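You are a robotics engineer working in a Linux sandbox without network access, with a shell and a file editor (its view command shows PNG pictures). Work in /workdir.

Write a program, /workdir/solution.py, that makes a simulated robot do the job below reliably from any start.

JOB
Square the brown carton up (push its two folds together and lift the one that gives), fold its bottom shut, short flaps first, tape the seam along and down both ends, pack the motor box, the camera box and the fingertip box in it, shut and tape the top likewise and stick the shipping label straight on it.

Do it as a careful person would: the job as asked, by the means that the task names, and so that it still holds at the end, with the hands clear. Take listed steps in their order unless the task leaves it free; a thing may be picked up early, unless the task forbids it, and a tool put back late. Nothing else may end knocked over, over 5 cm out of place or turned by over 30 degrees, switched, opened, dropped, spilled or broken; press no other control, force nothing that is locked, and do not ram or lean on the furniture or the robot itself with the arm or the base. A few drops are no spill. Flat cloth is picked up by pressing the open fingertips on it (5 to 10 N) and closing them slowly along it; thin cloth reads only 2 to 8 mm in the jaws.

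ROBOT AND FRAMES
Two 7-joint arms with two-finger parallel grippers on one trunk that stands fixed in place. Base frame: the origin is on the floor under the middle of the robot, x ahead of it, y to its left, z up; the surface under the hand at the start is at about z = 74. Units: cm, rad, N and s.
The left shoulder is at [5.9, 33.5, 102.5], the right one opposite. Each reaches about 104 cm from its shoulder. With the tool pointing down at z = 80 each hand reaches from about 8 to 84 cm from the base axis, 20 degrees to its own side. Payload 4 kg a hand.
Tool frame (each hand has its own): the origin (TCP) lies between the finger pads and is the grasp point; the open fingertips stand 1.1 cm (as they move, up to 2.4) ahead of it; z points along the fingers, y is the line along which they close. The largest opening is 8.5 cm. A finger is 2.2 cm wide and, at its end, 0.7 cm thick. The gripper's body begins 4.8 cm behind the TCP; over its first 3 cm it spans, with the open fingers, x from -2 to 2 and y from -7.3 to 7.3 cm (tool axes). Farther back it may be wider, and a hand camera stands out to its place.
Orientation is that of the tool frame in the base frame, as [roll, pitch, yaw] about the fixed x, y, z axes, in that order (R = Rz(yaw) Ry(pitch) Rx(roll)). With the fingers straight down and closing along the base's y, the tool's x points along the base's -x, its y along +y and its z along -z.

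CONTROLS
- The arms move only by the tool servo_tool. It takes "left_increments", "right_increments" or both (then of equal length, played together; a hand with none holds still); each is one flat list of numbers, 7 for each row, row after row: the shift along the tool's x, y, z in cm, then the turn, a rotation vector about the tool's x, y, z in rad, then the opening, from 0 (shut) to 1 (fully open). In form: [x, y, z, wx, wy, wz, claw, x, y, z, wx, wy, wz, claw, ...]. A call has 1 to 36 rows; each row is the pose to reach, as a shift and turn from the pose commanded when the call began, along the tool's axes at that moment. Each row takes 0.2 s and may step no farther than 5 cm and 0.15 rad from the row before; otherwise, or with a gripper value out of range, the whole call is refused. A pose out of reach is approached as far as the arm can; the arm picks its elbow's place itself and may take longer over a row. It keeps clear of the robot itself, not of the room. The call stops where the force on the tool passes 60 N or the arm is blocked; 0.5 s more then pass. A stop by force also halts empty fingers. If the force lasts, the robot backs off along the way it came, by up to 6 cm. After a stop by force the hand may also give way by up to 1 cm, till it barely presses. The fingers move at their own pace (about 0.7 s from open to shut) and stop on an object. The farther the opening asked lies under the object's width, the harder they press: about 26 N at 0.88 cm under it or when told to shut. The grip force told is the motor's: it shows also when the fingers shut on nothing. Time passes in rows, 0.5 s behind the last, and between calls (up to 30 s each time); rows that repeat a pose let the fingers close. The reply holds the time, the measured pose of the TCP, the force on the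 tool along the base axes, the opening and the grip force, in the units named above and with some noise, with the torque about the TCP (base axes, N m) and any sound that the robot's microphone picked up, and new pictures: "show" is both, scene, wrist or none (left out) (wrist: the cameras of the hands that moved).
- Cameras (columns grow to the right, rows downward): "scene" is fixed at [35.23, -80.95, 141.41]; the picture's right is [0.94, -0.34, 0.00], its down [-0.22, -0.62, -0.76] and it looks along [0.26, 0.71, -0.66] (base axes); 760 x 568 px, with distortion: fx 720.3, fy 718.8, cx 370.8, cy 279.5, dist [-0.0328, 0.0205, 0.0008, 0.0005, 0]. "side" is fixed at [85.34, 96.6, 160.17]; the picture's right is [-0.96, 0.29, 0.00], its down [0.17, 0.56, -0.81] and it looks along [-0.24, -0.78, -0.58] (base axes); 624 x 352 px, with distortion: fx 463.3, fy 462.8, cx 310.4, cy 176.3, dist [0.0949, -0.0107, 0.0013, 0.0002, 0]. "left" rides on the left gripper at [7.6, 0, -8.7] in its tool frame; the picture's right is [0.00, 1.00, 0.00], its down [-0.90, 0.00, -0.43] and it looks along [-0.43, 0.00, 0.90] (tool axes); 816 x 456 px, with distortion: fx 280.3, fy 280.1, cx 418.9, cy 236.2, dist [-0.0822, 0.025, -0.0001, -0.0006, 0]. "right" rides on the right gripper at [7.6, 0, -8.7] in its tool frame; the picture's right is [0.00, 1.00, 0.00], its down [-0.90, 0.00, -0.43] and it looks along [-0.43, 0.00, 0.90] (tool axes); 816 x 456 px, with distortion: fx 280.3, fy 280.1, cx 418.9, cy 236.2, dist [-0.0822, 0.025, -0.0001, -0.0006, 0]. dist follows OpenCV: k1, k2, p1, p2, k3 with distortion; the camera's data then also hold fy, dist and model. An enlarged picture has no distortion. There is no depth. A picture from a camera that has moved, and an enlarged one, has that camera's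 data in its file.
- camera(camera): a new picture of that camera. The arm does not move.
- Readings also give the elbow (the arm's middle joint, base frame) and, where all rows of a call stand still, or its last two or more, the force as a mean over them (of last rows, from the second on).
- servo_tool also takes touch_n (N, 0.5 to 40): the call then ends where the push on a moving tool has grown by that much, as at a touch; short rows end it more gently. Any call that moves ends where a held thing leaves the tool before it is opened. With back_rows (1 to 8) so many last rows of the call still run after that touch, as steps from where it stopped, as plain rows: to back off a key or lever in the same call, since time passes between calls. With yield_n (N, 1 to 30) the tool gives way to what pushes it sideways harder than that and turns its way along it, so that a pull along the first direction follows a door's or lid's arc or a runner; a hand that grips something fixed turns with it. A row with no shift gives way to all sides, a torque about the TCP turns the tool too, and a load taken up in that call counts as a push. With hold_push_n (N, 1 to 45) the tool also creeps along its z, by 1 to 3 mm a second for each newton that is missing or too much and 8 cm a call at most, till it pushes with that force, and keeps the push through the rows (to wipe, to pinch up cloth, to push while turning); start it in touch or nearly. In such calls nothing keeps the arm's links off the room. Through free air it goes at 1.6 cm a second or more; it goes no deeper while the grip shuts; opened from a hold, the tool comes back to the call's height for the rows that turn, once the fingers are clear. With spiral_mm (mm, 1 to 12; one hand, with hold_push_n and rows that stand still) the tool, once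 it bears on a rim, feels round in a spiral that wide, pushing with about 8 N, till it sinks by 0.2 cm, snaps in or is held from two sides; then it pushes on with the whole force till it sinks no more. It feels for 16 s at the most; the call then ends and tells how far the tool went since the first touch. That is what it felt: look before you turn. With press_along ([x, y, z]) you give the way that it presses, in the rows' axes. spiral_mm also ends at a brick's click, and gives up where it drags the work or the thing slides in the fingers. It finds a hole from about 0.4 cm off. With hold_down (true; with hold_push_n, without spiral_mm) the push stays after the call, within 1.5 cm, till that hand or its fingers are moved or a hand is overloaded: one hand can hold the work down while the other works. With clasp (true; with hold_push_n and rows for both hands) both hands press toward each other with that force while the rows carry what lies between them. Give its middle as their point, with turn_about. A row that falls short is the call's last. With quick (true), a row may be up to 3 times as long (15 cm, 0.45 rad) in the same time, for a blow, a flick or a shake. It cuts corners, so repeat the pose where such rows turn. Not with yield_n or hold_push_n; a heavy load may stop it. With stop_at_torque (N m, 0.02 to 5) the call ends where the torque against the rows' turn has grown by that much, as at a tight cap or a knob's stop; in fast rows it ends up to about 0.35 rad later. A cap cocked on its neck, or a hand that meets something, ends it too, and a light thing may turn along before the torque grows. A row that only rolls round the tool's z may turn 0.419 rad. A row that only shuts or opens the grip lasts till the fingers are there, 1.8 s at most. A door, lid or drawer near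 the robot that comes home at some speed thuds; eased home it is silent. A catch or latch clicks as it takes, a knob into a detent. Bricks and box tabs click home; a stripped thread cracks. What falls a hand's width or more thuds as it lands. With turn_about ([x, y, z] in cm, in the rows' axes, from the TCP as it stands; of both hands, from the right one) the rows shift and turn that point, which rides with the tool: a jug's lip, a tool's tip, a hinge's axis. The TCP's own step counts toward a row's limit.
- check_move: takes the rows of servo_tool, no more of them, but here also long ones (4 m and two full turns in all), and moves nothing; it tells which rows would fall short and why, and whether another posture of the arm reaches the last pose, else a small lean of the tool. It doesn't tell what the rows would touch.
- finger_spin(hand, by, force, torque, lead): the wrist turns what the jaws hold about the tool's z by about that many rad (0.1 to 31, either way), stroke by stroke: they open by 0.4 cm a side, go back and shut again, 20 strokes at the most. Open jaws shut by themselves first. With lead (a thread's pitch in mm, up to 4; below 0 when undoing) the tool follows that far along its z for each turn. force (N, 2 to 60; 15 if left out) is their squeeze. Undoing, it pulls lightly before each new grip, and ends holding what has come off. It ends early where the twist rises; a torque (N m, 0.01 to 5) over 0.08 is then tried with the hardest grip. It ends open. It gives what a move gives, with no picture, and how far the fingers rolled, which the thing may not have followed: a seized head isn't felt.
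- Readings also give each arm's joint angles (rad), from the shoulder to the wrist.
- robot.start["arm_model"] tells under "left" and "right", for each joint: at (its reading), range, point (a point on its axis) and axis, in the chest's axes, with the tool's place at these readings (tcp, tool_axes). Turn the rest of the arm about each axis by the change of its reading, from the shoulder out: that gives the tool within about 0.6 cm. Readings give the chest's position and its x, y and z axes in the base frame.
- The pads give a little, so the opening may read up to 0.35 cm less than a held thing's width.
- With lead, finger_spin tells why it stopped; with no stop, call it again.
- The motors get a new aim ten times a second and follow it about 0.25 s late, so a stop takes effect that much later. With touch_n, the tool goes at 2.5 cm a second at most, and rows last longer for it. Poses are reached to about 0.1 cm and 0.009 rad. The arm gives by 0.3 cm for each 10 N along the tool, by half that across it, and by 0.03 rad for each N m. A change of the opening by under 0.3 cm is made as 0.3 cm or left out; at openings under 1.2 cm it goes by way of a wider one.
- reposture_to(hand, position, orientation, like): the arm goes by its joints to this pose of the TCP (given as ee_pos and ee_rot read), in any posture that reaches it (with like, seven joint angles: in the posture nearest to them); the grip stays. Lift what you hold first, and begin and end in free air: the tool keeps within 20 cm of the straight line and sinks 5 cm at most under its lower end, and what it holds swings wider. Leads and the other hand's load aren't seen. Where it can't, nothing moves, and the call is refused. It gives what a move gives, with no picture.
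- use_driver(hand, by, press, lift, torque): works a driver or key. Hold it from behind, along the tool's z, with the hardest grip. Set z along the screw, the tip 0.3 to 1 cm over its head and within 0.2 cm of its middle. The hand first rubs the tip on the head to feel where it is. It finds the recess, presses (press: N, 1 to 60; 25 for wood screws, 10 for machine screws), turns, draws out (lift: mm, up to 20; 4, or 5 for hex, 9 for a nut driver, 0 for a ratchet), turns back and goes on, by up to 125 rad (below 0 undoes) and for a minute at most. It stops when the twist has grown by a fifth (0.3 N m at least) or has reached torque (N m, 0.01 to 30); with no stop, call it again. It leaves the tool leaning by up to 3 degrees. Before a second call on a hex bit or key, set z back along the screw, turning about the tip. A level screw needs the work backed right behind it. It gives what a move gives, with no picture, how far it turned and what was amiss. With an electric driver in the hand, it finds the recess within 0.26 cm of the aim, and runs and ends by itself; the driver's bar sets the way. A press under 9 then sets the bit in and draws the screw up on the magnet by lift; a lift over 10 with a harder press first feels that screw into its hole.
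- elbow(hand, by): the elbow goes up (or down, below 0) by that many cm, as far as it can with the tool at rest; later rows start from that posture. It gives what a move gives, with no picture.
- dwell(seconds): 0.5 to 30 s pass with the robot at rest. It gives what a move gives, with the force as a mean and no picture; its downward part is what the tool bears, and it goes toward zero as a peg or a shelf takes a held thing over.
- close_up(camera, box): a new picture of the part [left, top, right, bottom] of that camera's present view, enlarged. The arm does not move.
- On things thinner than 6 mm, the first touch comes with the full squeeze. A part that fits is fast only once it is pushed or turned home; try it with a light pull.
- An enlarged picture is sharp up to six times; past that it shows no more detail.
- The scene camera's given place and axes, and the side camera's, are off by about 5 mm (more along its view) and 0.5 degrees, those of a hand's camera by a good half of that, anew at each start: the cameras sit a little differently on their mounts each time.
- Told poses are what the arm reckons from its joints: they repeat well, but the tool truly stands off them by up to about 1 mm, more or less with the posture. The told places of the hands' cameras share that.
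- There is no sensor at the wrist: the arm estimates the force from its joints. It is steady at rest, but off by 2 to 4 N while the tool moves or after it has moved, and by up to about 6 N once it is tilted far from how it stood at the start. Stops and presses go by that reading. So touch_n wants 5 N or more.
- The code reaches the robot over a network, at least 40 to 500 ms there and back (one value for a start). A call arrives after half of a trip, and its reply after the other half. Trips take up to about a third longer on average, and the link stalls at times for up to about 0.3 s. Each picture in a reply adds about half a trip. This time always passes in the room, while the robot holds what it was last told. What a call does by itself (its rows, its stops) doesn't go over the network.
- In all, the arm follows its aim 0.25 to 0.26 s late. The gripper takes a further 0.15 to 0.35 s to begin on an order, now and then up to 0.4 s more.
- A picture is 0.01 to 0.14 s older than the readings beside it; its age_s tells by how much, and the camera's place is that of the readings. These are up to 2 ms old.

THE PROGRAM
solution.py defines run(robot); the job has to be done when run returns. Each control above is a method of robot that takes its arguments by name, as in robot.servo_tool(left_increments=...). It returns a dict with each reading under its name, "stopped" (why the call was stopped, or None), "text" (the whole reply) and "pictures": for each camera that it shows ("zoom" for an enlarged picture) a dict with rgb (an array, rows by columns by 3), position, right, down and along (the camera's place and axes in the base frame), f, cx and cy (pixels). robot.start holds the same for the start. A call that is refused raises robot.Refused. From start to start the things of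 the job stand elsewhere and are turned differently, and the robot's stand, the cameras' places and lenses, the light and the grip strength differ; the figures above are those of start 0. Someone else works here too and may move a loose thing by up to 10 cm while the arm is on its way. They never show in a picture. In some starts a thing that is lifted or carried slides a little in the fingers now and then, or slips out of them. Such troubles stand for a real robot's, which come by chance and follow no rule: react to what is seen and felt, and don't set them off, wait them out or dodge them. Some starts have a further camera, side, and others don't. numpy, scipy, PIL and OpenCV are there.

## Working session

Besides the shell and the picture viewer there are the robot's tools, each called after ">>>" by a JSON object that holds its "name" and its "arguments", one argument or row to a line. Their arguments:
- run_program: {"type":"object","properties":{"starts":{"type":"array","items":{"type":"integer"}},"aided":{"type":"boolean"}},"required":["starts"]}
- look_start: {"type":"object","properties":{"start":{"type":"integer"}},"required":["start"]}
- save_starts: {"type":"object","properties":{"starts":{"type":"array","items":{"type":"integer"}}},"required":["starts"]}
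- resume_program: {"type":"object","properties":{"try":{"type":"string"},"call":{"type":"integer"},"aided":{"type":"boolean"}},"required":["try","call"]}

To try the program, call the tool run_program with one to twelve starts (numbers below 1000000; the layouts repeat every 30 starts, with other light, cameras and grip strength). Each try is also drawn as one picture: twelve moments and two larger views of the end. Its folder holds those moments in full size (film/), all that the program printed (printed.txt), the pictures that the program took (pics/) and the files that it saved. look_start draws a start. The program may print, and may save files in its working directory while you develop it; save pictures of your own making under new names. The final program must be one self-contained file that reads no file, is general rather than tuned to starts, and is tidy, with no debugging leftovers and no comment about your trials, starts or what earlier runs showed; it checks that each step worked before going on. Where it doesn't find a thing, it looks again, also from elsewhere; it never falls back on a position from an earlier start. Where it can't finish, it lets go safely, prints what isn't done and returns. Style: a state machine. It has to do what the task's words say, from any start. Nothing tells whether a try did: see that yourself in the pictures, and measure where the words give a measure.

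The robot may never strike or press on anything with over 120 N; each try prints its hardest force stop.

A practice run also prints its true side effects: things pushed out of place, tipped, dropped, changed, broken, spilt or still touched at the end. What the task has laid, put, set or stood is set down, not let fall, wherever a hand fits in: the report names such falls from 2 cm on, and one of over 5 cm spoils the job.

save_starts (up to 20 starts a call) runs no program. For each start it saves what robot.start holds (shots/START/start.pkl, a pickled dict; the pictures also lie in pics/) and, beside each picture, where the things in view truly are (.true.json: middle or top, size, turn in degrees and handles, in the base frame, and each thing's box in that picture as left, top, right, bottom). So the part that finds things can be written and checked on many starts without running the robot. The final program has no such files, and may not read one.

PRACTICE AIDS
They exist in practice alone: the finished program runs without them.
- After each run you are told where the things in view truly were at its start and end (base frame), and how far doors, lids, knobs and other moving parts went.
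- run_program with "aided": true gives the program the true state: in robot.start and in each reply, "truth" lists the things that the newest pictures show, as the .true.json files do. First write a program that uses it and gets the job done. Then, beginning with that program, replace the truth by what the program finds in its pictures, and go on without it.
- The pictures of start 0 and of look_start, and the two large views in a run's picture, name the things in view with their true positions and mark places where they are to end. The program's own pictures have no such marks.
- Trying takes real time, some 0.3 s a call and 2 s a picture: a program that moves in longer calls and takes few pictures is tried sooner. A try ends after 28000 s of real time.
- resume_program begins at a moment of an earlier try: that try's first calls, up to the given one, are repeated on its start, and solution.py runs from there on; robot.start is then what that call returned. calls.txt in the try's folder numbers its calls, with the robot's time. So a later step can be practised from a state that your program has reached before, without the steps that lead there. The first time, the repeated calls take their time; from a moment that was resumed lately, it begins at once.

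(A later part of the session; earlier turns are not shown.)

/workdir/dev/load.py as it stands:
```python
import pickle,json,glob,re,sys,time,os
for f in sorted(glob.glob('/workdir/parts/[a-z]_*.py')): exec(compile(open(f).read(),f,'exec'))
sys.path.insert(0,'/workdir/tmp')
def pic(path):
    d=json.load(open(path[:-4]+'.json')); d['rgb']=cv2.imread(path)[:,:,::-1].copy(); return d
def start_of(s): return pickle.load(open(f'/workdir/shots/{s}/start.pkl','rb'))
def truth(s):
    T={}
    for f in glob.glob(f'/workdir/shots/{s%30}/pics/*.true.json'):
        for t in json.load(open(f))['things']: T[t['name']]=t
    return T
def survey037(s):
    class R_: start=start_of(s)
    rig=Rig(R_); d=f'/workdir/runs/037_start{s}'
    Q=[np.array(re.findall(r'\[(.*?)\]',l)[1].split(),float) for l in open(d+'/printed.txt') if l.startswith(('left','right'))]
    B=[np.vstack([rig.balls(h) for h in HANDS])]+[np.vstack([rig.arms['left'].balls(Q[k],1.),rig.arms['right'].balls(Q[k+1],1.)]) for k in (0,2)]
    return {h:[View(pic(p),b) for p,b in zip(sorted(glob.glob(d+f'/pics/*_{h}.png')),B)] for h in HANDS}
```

```bash
cd /workdir; cat dev/harness.py; cat dev/mock.py | head -150
```

```text
# ---- dev harness
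import sys, traceback, time
RESUMES = []
_LOG = []
def print(*a):
    _LOG.append(' '.join(str(x) for x in a))
    with open('log.txt', 'a') as f: f.write(_LOG[-1] + '\n')
def _r(x, n=1): return np.round(np.array(x, float), n).tolist()
class Spy:
    def __init__(s, robot, n=0):
        s.r, s.start, s.Refused, s.n, s.truth, s.pics, s.clock = robot, dict(robot.start), robot.Refused, n, {}, 0, 0
        s.job, s.left, s.rng = None, dict(INJECT), np.random.default_rng(int(abs(sum(robot.start['left_ee_pos']) * 1000)) + SALT)
    def inject(s, name, k, r, who):
        for h, held in (s.job.held.items() if s.job and name in ('servo_tool', 'reposture_to') else ()):
            kind = 'box' if held.name in BOXES else held.name
            if r['stopped'] or not (h + '_increments' in k or k.get('hand') == h) or 'touch_n' in k or s.left.get(kind, 0) < 1 or r[h + '_gripper_width'] > held.width + .3: continue
            state, line = who[-1].split(':')
            if state == 'back_off' or state == 'tape' and int(line) > 23 or kind == 'gun' and (s.job.grip.side or s.job.grip.camera > 0): continue
            if s.rng.random() < {'gun': .085, 'box': .11}[kind]:
                s.left[kind] -= 1
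                s.r.servo_tool(**{h + '_increments': [0, 0, 0, 0, 0, 0, .9] * 4}); r = dict(s.r.servo_tool(**{h + '_increments': [0, 0, 0, 0, 0, 0, 0] * 3})); s.n += 2
                r['stopped'] = 'INJECTED: the held thing left the tool'; print('inject', held.name, who[-1], _r(r[h + '_ee_pos'], 0))
        return r
    def __getattr__(s, name):
        def call(**k):
            who = [f.name + ':%d' % (f.lineno - getattr(Job, f.name).__code__.co_firstlineno) for f in traceback.extract_stack() if f.name in _STATES]
            try: r = getattr(s.r, name)(**k)
            except s.Refused as e:
                print('   REFUSED', name, str(e)[:60], k.get('hand'), _r(k.get('like', []), 2)); raise
            r = s.inject(name, k, r, who)
            s.n += 1; s.clock = r.get('clock', s.clock)
            for t in r.get('truth') or []: s.truth[t['name']] = t
            if 'left_joint angles' in r and name != 'camera':
                with open('q.txt', 'a') as f: f.write(repr((s.n, name, _r(r['left_joint angles'], 3), _r(r['right_joint angles'], 3))) + '\n')
            if name == 'camera':
                s.pics += 1; print('  #%d pic%d %s' % (s.n, s.pics, k['camera']))
            else:
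                hs = [h for h in HANDS if h + '_increments' in k or k.get('hand') == h]
                heard = [l for l in r['text'].split('\n') if l.startswith('heard')]
                print('  #%d %.0fs %s %s' % (s.n, r['clock'], who[-1] if who else '', 'S' if name == 'servo_tool' else name[:4]),
                      *['%s%s F%s w%.2f' % (h[0], _r(r[h + '_ee_pos']), _r(r[h + '_force'], 0), r[h + '_gripper_width']) for h in hs],
                      *heard, ('STOP ' + r['stopped'][:150]) if r['stopped'] else '')
            return r
        return call
_STATES = {'survey', 'place_flat', 'open_up', 'square', 'turn', 'fold_short', 'fold_bottom', 'fold_top', 'fetch_gun', 'tape', 'return_gun', 'check_tape',
           'pack', 'stow', 'take_label', 'lay_label', 'press_label', 'carry', 'pick', 'set_down', 'pull_free', 'back_off', 'let_go', 'watch', 'look_for', 'look_round'}
_STATES = {n for n in _STATES if hasattr(Job, n)}
_MAIN = _STATES - {'carry', 'pick', 'set_down', 'pull_free', 'back_off', 'let_go', 'watch', 'look_for', 'look_round'}
def _short(t): return '%s(%s)' % (type(t).__name__, ' '.join('%.1f' % v for v in (t[:3] if isinstance(t, Place) and not any(t[3:]) else t))) if t is not None else None
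def _truth_carton(spy):
    T = spy.truth; out = []
    for n, t in T.items():
        if n.startswith('brown carton ') and 'now' in t: out.append(''.join(w[0] for w in n.split()[2:]) + ':%.0f' % t['now'])
    c = [np.array(T[n]['centre']) for n in ('brown carton', 'brown carton back wall') if n in T]
    return (_r(np.mean(c, 0)) if len(c) == 2 else '?'), _r(T['brown carton']['yaw'] + 90) if 'brown carton' in T else '', ' '.join(sorted(out))
def _hook(job, spy):
    np.set_printoptions(precision=6, threshold=10 ** 6, linewidth=10 ** 6)
    def wrap_state(name):
        f = getattr(job, name)
        def g(*a, **k):
            if sys._getframe(1).f_code.co_name == 'run':
                st = {k_: v for k_, v in job.__dict__.items() if k_ != 'rig' and not callable(v)}
                st['visits'] = Counter(st['visits']); st['visits'][name] -= 1
                rig = dict(aim=job.rig.aim, load=job.rig.load, reading={k_: v for k_, v in job.rig.reading.items() if k_ not in ('pictures', 'truth', 'text', 'arm_model')})
                open('state_%03d_%s.txt' % (spy.n, name), 'w').write(repr(dict(job=st, rig=rig, n=spy.n, state=name, start={k_: spy.start[k_] for k_ in ('arm_model', 'chest position', 'chest axes')})))
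                print('== %s  call %d  t %.0f  cpu %.0f' % (name, spy.n, spy.clock, time.process_time()))
            return f(*a, **k)
        setattr(job, name, g)
    for name in _MAIN: wrap_state(name)
    def after(name, say):
        f = getattr(job, name, None)
        def g(*a, **k):
            spy.truth = {} if name == 'watch' else spy.truth
            try: r = f(*a, **k)
            except Trouble:
                print('  >', name, 'TROUBLE', say(None, *a)); raise
            print('  >', name, say(r, *a)); return r
        if f: setattr(job, name, g)
    names = {'gun': 'red tape gun', 'label': 'shipping label'}
    def seen(r, n, *a):
        t = spy.truth.get(names.get(n, n))
        return '%s %s %s true %s' % (n, r, _short(job.places.get(n) or job.packed.get(n)), t and (_r(t['centre']), t['yaw']))
    after('watch', lambda r, *a: '%s true %s' % (_short(job.carton), _truth_carton(spy)))
    after('see', seen); after('see_fallen', seen); after('gun_grip_at', lambda r, *a: r and _short(r[0])); after('lies_inside', seen)
    after('station', lambda r, *a: _short(r)); after('measure_grip', lambda r, *a: '%s %s' % (r, _short(job.grip)))
    after('confirm', lambda r, *a: '')
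    fit, agree = Match.fit, Match.agreement
    def agreement(m, state):
        a = agree(m, state)
        if sys._getframe(1).f_code.co_name not in ('measure_grip', 'find_fallen_gun', '<genexpr>'): print('  > agreement %.2f %s' % (a, _short(state)))
        return a
    Match.agreement = agreement
    travel = job.rig.travel
    def tr(hand, plan, blocks):
        if len(plan.path) > 1: print('  > plan %s #%d cost %.1f' % (hand, plan.index, plan.cost))
        return travel(hand, plan, blocks)
    job.rig.travel = tr
    for fn in _WATCHED:
        def wrapf(f, fn=fn):
            def g(*a, **k):
                r = f(*a, **k); print('  >', fn, _r(r, 2) if isinstance(r, np.ndarray) else r.front if isinstance(r, Bench) else _short(r) if isinstance(r, tuple) else r); return r
            return g
        if fn in globals(): globals()[fn] = wrapf(globals()[fn])
    snap = job.snap
    def sn(*a, **k):
        v = snap(*a, **k); np.save('balls_%03d.npy' % spy.pics, v.robot_balls); return v
    job.snap = sn
_WATCHED = ('tape_contrasts', 'label_on', 'find_bench', 'find_flat_carton', 'tape_shows')
def run(robot):
    spy = Spy(robot); state = 'survey'
    RESUME, stop_at = bool(RESUMES), STOP_AT
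    if RESUME:
        names = {**globals(), 'array': lambda x, shape=None, dtype=float: np.array(x, dtype).reshape(shape or np.shape(x)), 'float64': np.float64, 'nan': np.nan}
        S, stop_at = min(((eval(text, names), stop) for text, stop in RESUMES), key=lambda e: abs(e[0]['rig']['reading']['clock'] - robot.start['clock'])); spy.n = S['n']; state = S['state']
        spy.start = {**S['rig']['reading'], **S['start']}
    job = spy.job = Job(spy)
    if RESUME:
        job.__dict__.update(S['job']); job.rig.aim, job.rig.load = S['rig']['aim'], S['rig']['load']; job.troubles = Counter()
        job.held = {h: Held(n, 2.2, None) if isinstance(n, str) else n for h, n in job.held.items()}; job.gun_home = job.gun_home or job.places['gun']
        job.places.setdefault('pen pot', Place(job.gun_home.x + 1.4, job.gun_home.y - 17, 0))
    _hook(job, spy)
    if stop_at:
        def stop(): raise SystemExit
        setattr(job, stop_at, stop)
    try: job.run(state)
    except SystemExit: print('stopped for dev')
    except Exception: print(traceback.format_exc())
    sys.stdout.write('\n'.join([l[:110] for l in _LOG if not l.startswith((' ', '=='))][-5:])[-420:] + '\n')
STOP_AT = None
INJECT, SALT = {}, 0
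# kinematic mock: plans everything on a layout, believing every step
exec(open('/workdir/dev/load.py').read())
import traceback
class Refused(Exception): pass
class Mock:
    Refused=Refused
    def __init__(s,start):
        s.start=start; s.arms={h:Arm(start['arm_model'][h],np.array(start['chest position']),np.array(start['chest axes'])) for h in HANDS}
        s.q={h:np.array(start[h+'_joint angles']) for h in HANDS}; s.w={h:8.5 for h in HANDS}; s.cmd={h:s.fk(h) for h in HANDS}; s.t=0; s.calls=0; s.job=None; s.least=(99,); s.tracks={}
    def fk(s,h):
        p,R,_,_=s.arms[h].forward(s.q[h][None]); return p[0],R[0]
    def reply(s):
        r={'stopped':None,'text':'','clock':s.t}; s.calls+=1
        for h in HANDS:
            p,R=s.fk(h); r.update({h+'_ee_pos':p,h+'_ee_rot':Rotation.from_matrix(R).as_euler('xyz'),h+'_force':np.zeros(3),h+'_gripper_width':s.w[h],h+'_joint angles':s.q[h]})
        return r
    def servo_tool(s,left_increments=None,right_increments=None,**k):
        for h,inc in (('left',left_increments),('right',right_increments)):
            if inc is None: continue
            rows=np.array(inc).reshape(-1,7); p0,R0=s.cmd[h]; assert len(rows)<=36
            if np.linalg.norm(np.diff(np.vstack([np.zeros(3),rows[:,:3]]),axis=0),axis=1).max()>5: raise Refused('step')
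            for r in rows:
                p,R=p0+R0@r[:3],R0@Rotation.from_rotvec(r[3:6]).as_matrix()
                s.q[h]=s.arms[h].solve(p[None],R[None],s.q[h][None],2)[0][0]
            s.q[h]=s.arms[h].solve(p[None],R[None],s.q[h][None],2)[0][0]
            s.cmd[h]=p,R; s.w[h]=max(r[6]*8.5,s.job.jaw(h))
        s.t+=.8+.2*len(rows); return s.reply()
    def dwell(s,seconds): s.t+=seconds; return s.reply()
    def reposture_to(s,hand,position,orientation,like):
        s.t+=1.3+np.abs(np.array(like)-s.q[hand]).max()/.45
        if hand in s.job.held:
            P,R,_,_=s.arms[hand].forward(np.linspace(s.q[hand],like,9)); c=P+R@s.job.rig.load[hand][:,:3].mean(0); s.tracks.setdefault((s.job.held[hand].name,len(s.job.done),s.job.taped),[]).append(c)
        pass; s.q[hand]=np.array(like); s.cmd[hand]=s.fk(hand); return s.reply()
def layout(s):
    T=truth(s); P={}
    mt=next((T['masking tape']['centre'] for _ in [0] if 'masking tape' in T),None)
    if mt is None:
        mt={0:(63.5,32),1:(48.5,22),5:(48.5,27),14:(58.5,22),23:(68.5,22),19:(53.5,32)}[s%30]
    for n in BOXES: P[n]=Place(*T[n]['centre'][:2],T[n]['yaw'])
    L=T['shipping label']; P['label']=P['feeder']=Place(*L['centre'][:2],L['yaw']+90)
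    P['gun']=Place(mt[0]-7.6,mt[1]-86.6,10); P['tape roll']=Place(*mt[:2],0)
    C=T['brown carton']; yaw=C['yaw']+90; c=np.array(C['centre'])-yawed(yaw)[:,1]*9.1
    return P,Carton(c[0],c[1],yaw,0,FLAT,0,0,0,0,False),mt
class MockJob(Job):
    def __init__(s,robot,seed,verbose):
        super().__init__(robot); s.seed=seed; robot.job=s; s.log=[]; s.verbose=verbose; s.state=None; s.want=None
    def jaw(s,h):
        n=(s.held[h].name if h in s.held else None) or (s.want if s.want and s.want[0]==h else (0,None))[1]
        return {None:0,'gun':2,'label':.04,**{k:v[1] for k,v in BOXES.items()}}[n]
    def survey(s):
        global from_above,search
        s.places,s.carton,mt=layout(s.seed); g=s.places['gun']; rg=np.random.default_rng(s.seed)
        front=g.x-22; leaflet=Place(g.x+19.3+(0 if s.seed<30 else rg.uniform(0,5)),g.y+31.6+(0 if s.seed<30 else rg.uniform(-8,8)),0)
        while s.carton.gaps([s.carton[:3]],bench_of(front,leaflet).blocks)[0][0]<.3: leaflet=leaflet._replace(x=leaflet.x+.5)
        s.bench=bench_of(front,leaflet); s.gun_home=g; s.places['pen pot']=Place(g.x+1.4,g.y-17,0)
        s.rig.play({h:[above(s.rig.aim[h],max(0,107-s.rig.aim[h].p[2]))] for h in HANDS})
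        return 'place_flat'
    def snap(s,*a,**k): return None
    def watch(s,*g,**k):
        s.look({h:sights(s.carton.centre,s.carton.yaw+SIDE[h]*105,52,42) for h in HANDS if h not in s.held}); return []
    def confirm(s,*h): pass
    def see(s,n,v): return True
    def measure_grip(s): return True
    def bear(s,*a): return 0
    def lies_inside(s,n,v): s.packed[n]=s.places.pop(n); s.finished('pack the '+n); return True
    def pick(s,h,n,*a):
        s.want=(h,n); super().pick(h,n,*a); s.want=None
    def fetch_gun(s):
        s.want=('right','gun'); r=super().fetch_gun(); s.want=None; return r
    def take_label(s):
        s.want=('left','label'); r=super().take_label(); s.want=None; return r
if __name__=='__main__': tape_shows=lambda *a:True; short_flap_angle=lambda *a:95
if __name__=="__main__": as_tape_tells=lambda v,c:c
if __name__=='__main__': label_on=lambda v,c:Place(0,0,c.yaw+90)
def instrument(job):
    begin=job.rig.begin; travel=job.rig.travel
    def tr(hand,plan,blocks):
        if len(plan.path)>1:
            st=[f.name for f in traceback.extract_stack() if f.name in Job.__dict__ and f.name not in('run','start','carry','pick')]
            job.log.append('%s.%s%d:%.1f'%(st[-1],hand[0],plan.index,plan.cost))
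        return travel(hand,plan,blocks)
    job.rig.travel=tr
    st=job.station
    def station(roll,*w):
        n=len(_N); c=st(roll,*w); job.log.append('@%d(%.0f,%.0f,%.0f)%s'%(roll,c.x,c.y,c.yaw,[round(float(x)) if x<99 else 99 for x in _N[n:]])); return c
    job.station=station
_N=[]; _co=cost_of
def cost_of(*p):
    _N.append(_co(*p)); return _N[-1]
_rate=Rig.rate
def rate_why(rig,hand,options,blocks,load=NO_LOAD,beside=None,tried=24):
    P=_rate(rig,hand,options,blocks,load,beside,tried)
    who=[f.name for f in traceback.extract_stack() if f.name in Job.__dict__][-1:]
    W=os.environ.get('WHY')
    if W and who and who[0] in W.split(',') and (not P or P[0].cost>float(os.environ.get('WLIM',5))):
        arm=rig.arms[hand]; dense=[path[:1]+[pose for a,b in zip(path,path[1:]) for pose in between(a,b,3)] for _,path in options]
        p,R,op=(np.array([[pose[f] for pose in path] for path in dense],float) for f in range(3))
        index,Q=arm.follow(p,R,np.arange(len(options)),rig.posture(hand))
        reach=np.linalg.norm(p-R[...,2]*31-arm.shoulder,axis=-1)
        if not len(index): print('   why',who,hand,'no IK; reach',reach.min(1).max().round(),reach.max(1).min().round()); return P
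        B=arm.balls(Q,op[index],load); g=rig.room(hand,B,blocks); gb=np.min([gap_to_balls(B[:,k],beside) for k in range(0,B.shape[1],3)],0)-.3 if beside is not None else np.full(len(g),99)
        k=(crowding(np.minimum(g.min(1),gb),3)+arm.strain(Q).max(1)).argmin(); st=g[k].argmin()
        G=np.array([gap_to_blocks(B[k,st][:,None],[b]) for b in blocks]); bi,ba=np.unravel_index(G.argmin(),G.shape)
        print('   why',who,hand,'cost',P and round(P[0].cost,1),'opt',index[k],'gap %.1f step %.1f'%(g[k,st],st/3),'block %.1f'%G.min(),blocks[bi].centre.round(),(2*blocks[bi].half).round(),'ball',ba,B[k,st,ba].round(),'beside %.1f strain %.1f'%(gb[k],arm.strain(Q[k]).max()),'reach %.0f-%.0f'%(reach[index[k]].min(),reach[index[k]].max()), Q[k][arm.strain(Q[k]).argmax()].round(1))
    return P
Rig.rate=rate_why
_pair=Rig.pair
def pair_why(plans):
    try: return _pair(plans)
    except Trouble: b=None
    who=[f.name for f in traceback.extract_stack() if f.name in Job.__dict__][-1:]
    if b is None and who[0] in os.environ.get('WHY','').split(',') and all(plans.values()):
        g,l,r=max(((gap_to_balls(l.balls,r.balls).min(),l,r) for l,r in product(*(varied(plans[h]) for h in HANDS))),key=lambda t:t[0])
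        k=gap_to_balls(l.balls,r.balls).argmin(); d=np.linalg.norm(l.balls[k,:,None,:3]-r.balls[k,None,:,:3],axis=-1)-l.balls[k,:,None,3]-r.balls[k,None,:,3]
        i,j=np.unravel_index(d.argmin(),d.shape); print('   pair',who,'gap %.1f step %.1f'%(g,k/3),'opts',l.index,r.index,'costs %.1f %.1f'%(l.cost,r.cost),'balls',i,j,l.balls[k,i].round())
    raise Trouble('pair')
Rig.pair=staticmethod(pair_why)
if __name__=='__main__':
    lim=float(os.environ.get('LIM',0))
    for seed in map(int,sys.argv[1:]):
        t=time.time(); m=Mock(start_of(seed%30)); job=MockJob(m,seed,0); instrument(job); print('==',seed,end=' ')
        job.troubles=type('T',(Counter,),{'__missing__':lambda s,k:9})()
        if os.environ.get('STOP'): setattr(job,os.environ['STOP'],lambda:None)
        job.run()
        print('  ',' '.join(l for l in job.log if l[0]=='@' or float(l.split(':')[1])>lim)); os.environ.get('TRACK') and print('   tr',' '.join('%s:z%.0f,x%.0f,y%.0f,L%.0f'%(k[0][:3],c[:,2].max(),c[:,0].min()-job.bench.front,c[:,1].min()-job.gun_home.y,np.linalg.norm(np.diff(c,axis=0),axis=1).sum()) for k,v in m.tracks.items() for c in [np.vstack(v)])); print('   sim %.0f s, %d calls, cpu %.0f'%(m.t,m.calls,time.time()-t),flush=True)
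```

```bash
cd /workdir; ls runs/048_start10 | grep state; grep -E "^(==|[a-z]|  > (see_fallen|gun_grip|plan|see ))|STOP" runs/048_start10/log.txt | cut -c1-190 | head -50; sed -n 1,168p parts/d_things.py
```

```text
state_132_fetch_gun.txt
state_154_fetch_gun.txt
state_168_fetch_gun.txt
state_183_fetch_gun.txt
state_199_fetch_gun.txt
state_215_fetch_gun.txt
state_232_fetch_gun.txt
state_241_fetch_gun.txt
state_260_fetch_gun.txt
state_275_fetch_gun.txt
state_290_fetch_gun.txt
state_305_fetch_gun.txt
state_314_fetch_gun.txt
state_332_fetch_gun.txt
state_347_fetch_gun.txt
== fetch_gun  call 132  t 0  cpu 1
  > see_fallen gun True Place(62.2 -60.8 100.4 2.0 -21.6 -90.0) true None
  > see_fallen gun True Place(62.1 -60.6 100.8 2.2 -21.6 -90.6) true ([62.3, -60.6, 78.9], 100.0)
  > gun_grip_at None
  > plan right #3 cost 1.7
== fetch_gun  call 154  t 432  cpu 6
  > see_fallen gun True Place(48.2 -72.4 243.7 6.5 -43.5 220.0) true ([56.9, -58.4, 76.7], 78.0)
  > see_fallen gun True Place(56.9 -58.4 77.6 -0.4 -3.0 180.0) true ([56.9, -58.4, 76.7], 78.0)
  > gun_grip_at None
  > plan right #3 cost 2.2
== fetch_gun  call 168  t 466  cpu 12
  > see_fallen gun True Place(57.0 -54.9 77.0 -0.9 -3.0 180.0) true ([56.8, -55.0, 76.7], 78.0)
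  > see_fallen gun True Place(56.9 -54.9 77.0 -0.3 -2.2 178.8) true ([56.8, -55.0, 76.7], 78.0)
  > gun_grip_at None
  > plan right #3 cost 1.9
== fetch_gun  call 183  t 500  cpu 17
  > see_fallen gun True Place(55.0 -52.0 77.3 -0.8 -2.6 178.8) true ([54.8, -52.1, 76.7], 78.0)
  > see_fallen gun True Place(54.9 -52.0 77.3 -0.3 -2.6 177.5) true ([54.8, -52.1, 76.7], 78.0)
  > gun_grip_at None
  > plan right #3 cost 1.1
== fetch_gun  call 199  t 536  cpu 23
  > see_fallen gun True Place(48.2 -52.4 80.0 -0.9 -4.5 180.0) true ([48.0, -52.5, 76.7], 80.0)
  > see_fallen gun True Place(47.9 -52.5 79.7 -0.2 -3.8 181.2) true ([48.0, -52.5, 76.7], 80.0)
  > gun_grip_at None
  > plan right #3 cost 0.5
== fetch_gun  call 215  t 572  cpu 28
  > see_fallen gun True Place(45.5 -55.6 80.0 -1.3 -4.5 179.4) true ([45.1, -55.8, 76.7], 80.0)
  > see_fallen gun True Place(45.0 -55.8 80.3 -0.2 -3.8 181.2) true ([45.1, -55.8, 76.7], 80.0)
  > gun_grip_at None
  > plan right #3 cost 0.8
== fetch_gun  call 232  t 610  cpu 35
  > see_fallen gun True Place(46.0 -52.6 80.0 -0.3 -1.5 178.8) true ([46.0, -52.6, 76.7], 81.0)
  > see_fallen gun True Place(44.3 -71.9 309.2 13.1 -69.0 180.0) true ([46.0, -52.6, 76.7], 81.0)
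  > gun_grip_at None
  > plan right #4 cost 2.8
fetch_gun: the gun has been moved
== fetch_gun  call 241  t 636  cpu 40
  > see_fallen gun True Place(45.9 -52.4 81.6 -0.3 -6.0 181.9) true ([46.0, -52.6, 76.7], 81.0)
  > see_fallen gun True Place(45.8 -52.6 80.9 -0.1 -4.5 181.9) true ([46.0, -52.6, 76.7], 81.0)
  > gun_grip_at None
  > plan right #3 cost 0.8
== fetch_gun  call 260  t 678  cpu 46
  > see_fallen gun True Place(43.2 -55.8 80.6 -0.5 -3.0 178.8) true ([43.2, -55.8, 76.7], 81.0)
  > see_fallen gun True Place(43.2 -55.8 80.3 -0.4 -3.0 179.4) true ([43.2, -55.8, 76.7], 81.0)
  > gun_grip_at None
  > plan right #3 cost 0.6
== fetch_gun  call 275  t 714  cpu 52
  > see_fallen gun True Place(43.3 -76.5 287.5 6.2 -15.4 179.4) true ([45.8, -53.5, 76.7], 81.0)
  > see_fallen gun True Place(45.7 -53.4 80.6 -0.3 -3.0 180.0) true ([45.8, -53.5, 76.7], 81.0)
  > gun_grip_at None


# ------------------------------------------------------------------------------------------------ things

class Carton(namedtuple("Carton", "x y yaw roll skew left right near far sealed")):
    """The carton on the bench. It rolls about u: 0 lying with its bottom to the robot, 90 bottom up, 270 top up.

    skew is the angle between its walls. left and right (the short flaps), near and far are the angles, from straight
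    to shut at 90, of the flaps at the end being worked on: the bottom, or the top once the bottom is sealed.
    """

    @property
    def u(self):
        return yawed(self.yaw)[:, 1]

    @property
    def v(self):
        return yawed(self.yaw)[:, 0]

    @property
    def centre(self):
        return np.array([self.x, self.y, self.boards()[0][:4, 2].mean()])

    def at(self, u=0.0, v=0.0, up=0.0):
        return self.centre + self.u * u + self.v * v + Z * up

    def folded(self, short, long):
        return self._replace(left=short, right=short, near=long, far=long)

    def moved_to(self, place):
        return self._replace(x=place[0], y=place[1], yaw=place[2])

    def boards(self):
        """Centres, axes and half sizes of the four walls and eight flaps."""
        rise = sin(self.skew)
        half_u, half_v, slant = HALF_U - 0.2 * (1 - rise), HALF_V - 0.15 * (1 - rise), Z * rise - Y * cos(self.skew)
        across = Y * rise + Z * cos(self.skew)
        middles = np.array([-slant * half_v, slant * half_v, Y * half_u, -Y * half_u])
        along, outward = np.array([Y, Y, slant, slant]), np.array([-Z, Z, across, -across])
        worked = np.array([*(self.near, self.far)[::-1 if self.sealed else 1], self.left, self.right])
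        centres, axes = [middles], [np.stack([np.tile(X, (4, 1)), along, outward], 2)]
        halves = [[(HALF_WALL, half + BOARD / 2 * rise, BOARD / 2) for half in (half_u, half_u, half_v, half_v)]]
        for end, angles in ((-X, np.full(4, 90) if self.sealed else worked), (X, worked if self.sealed else np.zeros(4))):
            c, s = cos(angles)[:, None], sin(angles)[:, None]
            flap = end * c - outward * s
            centres.append(middles + end * np.array([[HALF_WALL], [HALF_WALL], [SHORT_HINGE], [SHORT_HINGE]]) + flap * FLAP / 2)
            axes.append(np.stack([flap, along, outward * c + end * s], 2))
            halves.append([(FLAP / 2, half, BOARD / 2) for half in (LONG_HALF, LONG_HALF, SHORT_HALF, SHORT_HALF)])
        R = yawed(self.yaw) @ rot(Y, self.roll)
        centres, axes, halves = np.vstack(centres) @ R.T, R @ np.vstack(axes), np.vstack(halves)
        lowest = (centres[:, 2] - (np.abs(axes[:, 2]) * halves).sum(1)).min()
        return centres + [self.x, self.y, TABLE - lowest], axes, halves

    def blocks(self):
        return [Block(*board) for board in zip(*self.boards())]

    def solids(self):
        centres, axes, halves = self.boards()
        return centres[:, None] + (CORNER_SIGNS * halves[:, None]) @ axes.transpose(0, 2, 1)

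    def bounds(self):
        """One block round all of it."""
        points = self.solids().reshape(-1, 3) @ yawed(self.yaw)
        return block(yawed(self.yaw) @ (points.min(0) + points.max(0)) / 2, yawed(self.yaw), np.ptp(points, axis=0))

    def shape(self, _eye):
        return [("brown orange", self.solids())]

    def gaps(self, places, blocks):
        """The least gap to the blocks, and the x nearest to the robot, were it to stand at places (n, 3)."""
        centres, axes, halves = self.moved_to((0, 0, 0)).boards()
        mesh = np.array(list(product((-1, 0, 1), np.linspace(-1, 1, 8), (0,))))
        points = (centres[:, None] + (mesh * halves[:, None]) @ axes.transpose(0, 2, 1)).reshape(-1, 3)
        points = np.array([points @ yawed(yaw).T + [x, y, 0] for x, y, yaw in places])
        return gap_to_blocks(np.concatenate([points, np.full(points.shape[:2] + (1,), 0.4)], 2), blocks), points[..., 0].min(1)


def frame_of(place, level):
    return np.array([place.x, place.y, level + place.up]), yawed(place.yaw) @ rot(Y, place.pitch) @ rot(X, place.roll)


def box_shape(name):
    colours = BOX_COLOUR[name].replace("orange", "orange brown") + " white grey"
    return [(colours, [CORNER_SIGNS * np.array(BOXES[name]) / 2])]


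GUN_SHAPE = [("red", [prism(rectangle(12.8, 2.0, *HANDLE[:2]), -1.5, 1.5)]),
             ("orange brown", [prism(disc(5.4, *ROLL), -2.4, 2.4)]),
             ("red", [prism(disc(3.65, *ROLL), 2.4, 2.4)])]
GUN_BACK = GUN_SHAPE[:2] + [("red", [prism(disc(3.65, *ROLL), -2.4, -2.4)]),
                            ("white grey", [prism([(-3.8, 2.2), (6.7, 2.2), (14.9, -4.7), (14.2, -5.8), (-3.8, -3.3)], -2.85, -2.85)])]
# The ways in which things can come to rest: the gun's rise, pitch and roll, and a box's pitch and roll.
GUN_RESTS = [(0, 0, 0), (-0.2, -3, 180), (1.7, -7, 90), (2, -22, -90), (6, 50, -90)]
BOX_RESTS = [(0, 0), (0, 90), (90, 90)]
LABEL_SHAPE = [("white grey", [prism(rectangle(LABEL_LENGTH, LABEL_WIDTH), 0, 0)])]

# For each thing on the bench: the height of its own origin, its shape, and the blocks (centre, size) that cover it.
Kind = namedtuple("Kind", "level shape blocks")
KINDS = {name: Kind(TABLE + size[2] / 2, box_shape(name), [((0, 0, 0), size)]) for name, size in BOXES.items()}
KINDS["gun"] = Kind(GUN_LEVEL, GUN_SHAPE, [((*ROLL, 0), (10.4, 10.4, 5.8)), ((12, -3, 0), (7, 6.5, 5.4)), (HANDLE, (12.8, 2, 3))])
KINDS["label"] = Kind(FEEDER_TOP, LABEL_SHAPE, [((0, 0, 0), (LABEL_LENGTH, LABEL_WIDTH, 0.1))])
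KINDS["feeder"] = Kind(FEEDER_TOP, None, [((2.9, 0, -3.75), (11.4, 11.8, 7.5))])
KINDS["tape roll"] = Kind(TABLE + 1.25, None, [((0, 0, 0), (10.6, 7, 2.5)), ((0, 0, 0), (7, 10.6, 2.5))])
KINDS["pen pot"] = Kind(TABLE + 5, None, [((0, 0, 0), (8.6, 6, 10)), ((0, 0, 0), (6, 8.6, 10))])


def blocks_of(name, place):
    origin, R = frame_of(place, KINDS[name].level)
    return [block(origin + R @ np.array(centre), R, size) for centre, size in KINDS[name].blocks]


def spot(name, views, hiding=(), raised=0.0, barred=()):
    """Searches the bench for a box, the gun or the label, raised above its usual level; None if it is not seen."""
    if name == "gun":
        level, yaws = GUN_LEVEL + 2, range(0, 360, 10)
        patches = [("red", 0.5, disc(3.4, *ROLL)), ("orange brown", 0.6, disc(5.4, *ROLL)), ("red", 0.4, rectangle(12, 2, *HANDLE[:2])),
                   ("red white", -0.3, disc(8, *ROLL))]
    elif name == "label":
        level, yaws = FEEDER_TOP, range(-85, 90, 5)
        patches = [("white", 2.6, rectangle(LABEL_LENGTH, LABEL_WIDTH)), ("white", -2.6, rectangle(LABEL_LENGTH + 5, LABEL_WIDTH + 5))]
    else:
        (length, width, height), colour = BOXES[name], BOX_COLOUR[name]
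        level, yaws = TABLE + height, range(0, 180, 10)
        patches = [(colour, 2, rectangle(length, width)), (colour + " white", 1, rectangle(length, width)),
                   ("white", 1, rectangle(length, 0.35 * width)), (colour + " white", -2.5, rectangle(length + 3, width + 3)),
                   (colour, -1, rectangle(length, 0.35 * width))]
    score, place = search(views, level + raised, patches, yaws, hiding, barred)
    return place._replace(up=raised) if score > 0.5 else None


def find(name, views, hiding, barred):
    """Like spot, with the thing's outline then fitted to the pictures."""
    place = spot(name, views, hiding, barred=barred)
    if place is None:
        return None
    match = Match(views, partial(shape_at, name), hiding)
    place = match.fit(place, {"x": 0.8, "y": 0.8, "yaw": 6}, 4)
    return place if match.agreement(place) > 0.58 else None


def gun_shape(origin, R, eye):
    return placed(GUN_SHAPE if (eye - origin) @ R[:, 2] > 0 else GUN_BACK, origin, R)


def shape_at(name, place, eye):
    origin, R = frame_of(place, KINDS[name].level)
    return gun_shape(origin, R, eye) if name == "gun" else placed(KINDS[name].shape, origin, R)


def size_of(name, place):
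    """A box's length, width and height as it rests."""
    return np.abs(rot(Y, place.pitch) @ rot(X, place.roll)) @ BOXES[name]


def find_fallen_box(name, views, hiding, raised=0.0, barred=()):
    """A box's place, on whichever side it rests; None if it is not seen."""
    colour, match, fits = BOX_COLOUR[name], Match(views, partial(shape_at, name), hiding), []
    for pitch, roll in BOX_RESTS:
        length, width, height = size_of(name, Place(0, 0, 0, 0, pitch, roll))
        patches = [(colour, 1, rectangle(length, width)), (colour + " white", 0.5, rectangle(length, width)),
                   (colour + " white", -1, rectangle(length + 7, width + 7))]
        score, place = search(views, TABLE + raised + height, patches, range(0, 180, 10), hiding, barred)
        if score > 0.45:
            place = place._replace(up=raised + (height - BOXES[name][2]) / 2, pitch=pitch, roll=roll)
            fits.append(match.fit(place, {"x": 1, "y": 1, "yaw": 15}, 5, hold=30))
    return max((fit for fit in fits if match.agreement(fit) > 0.7), key=match.tally, default=None)
```

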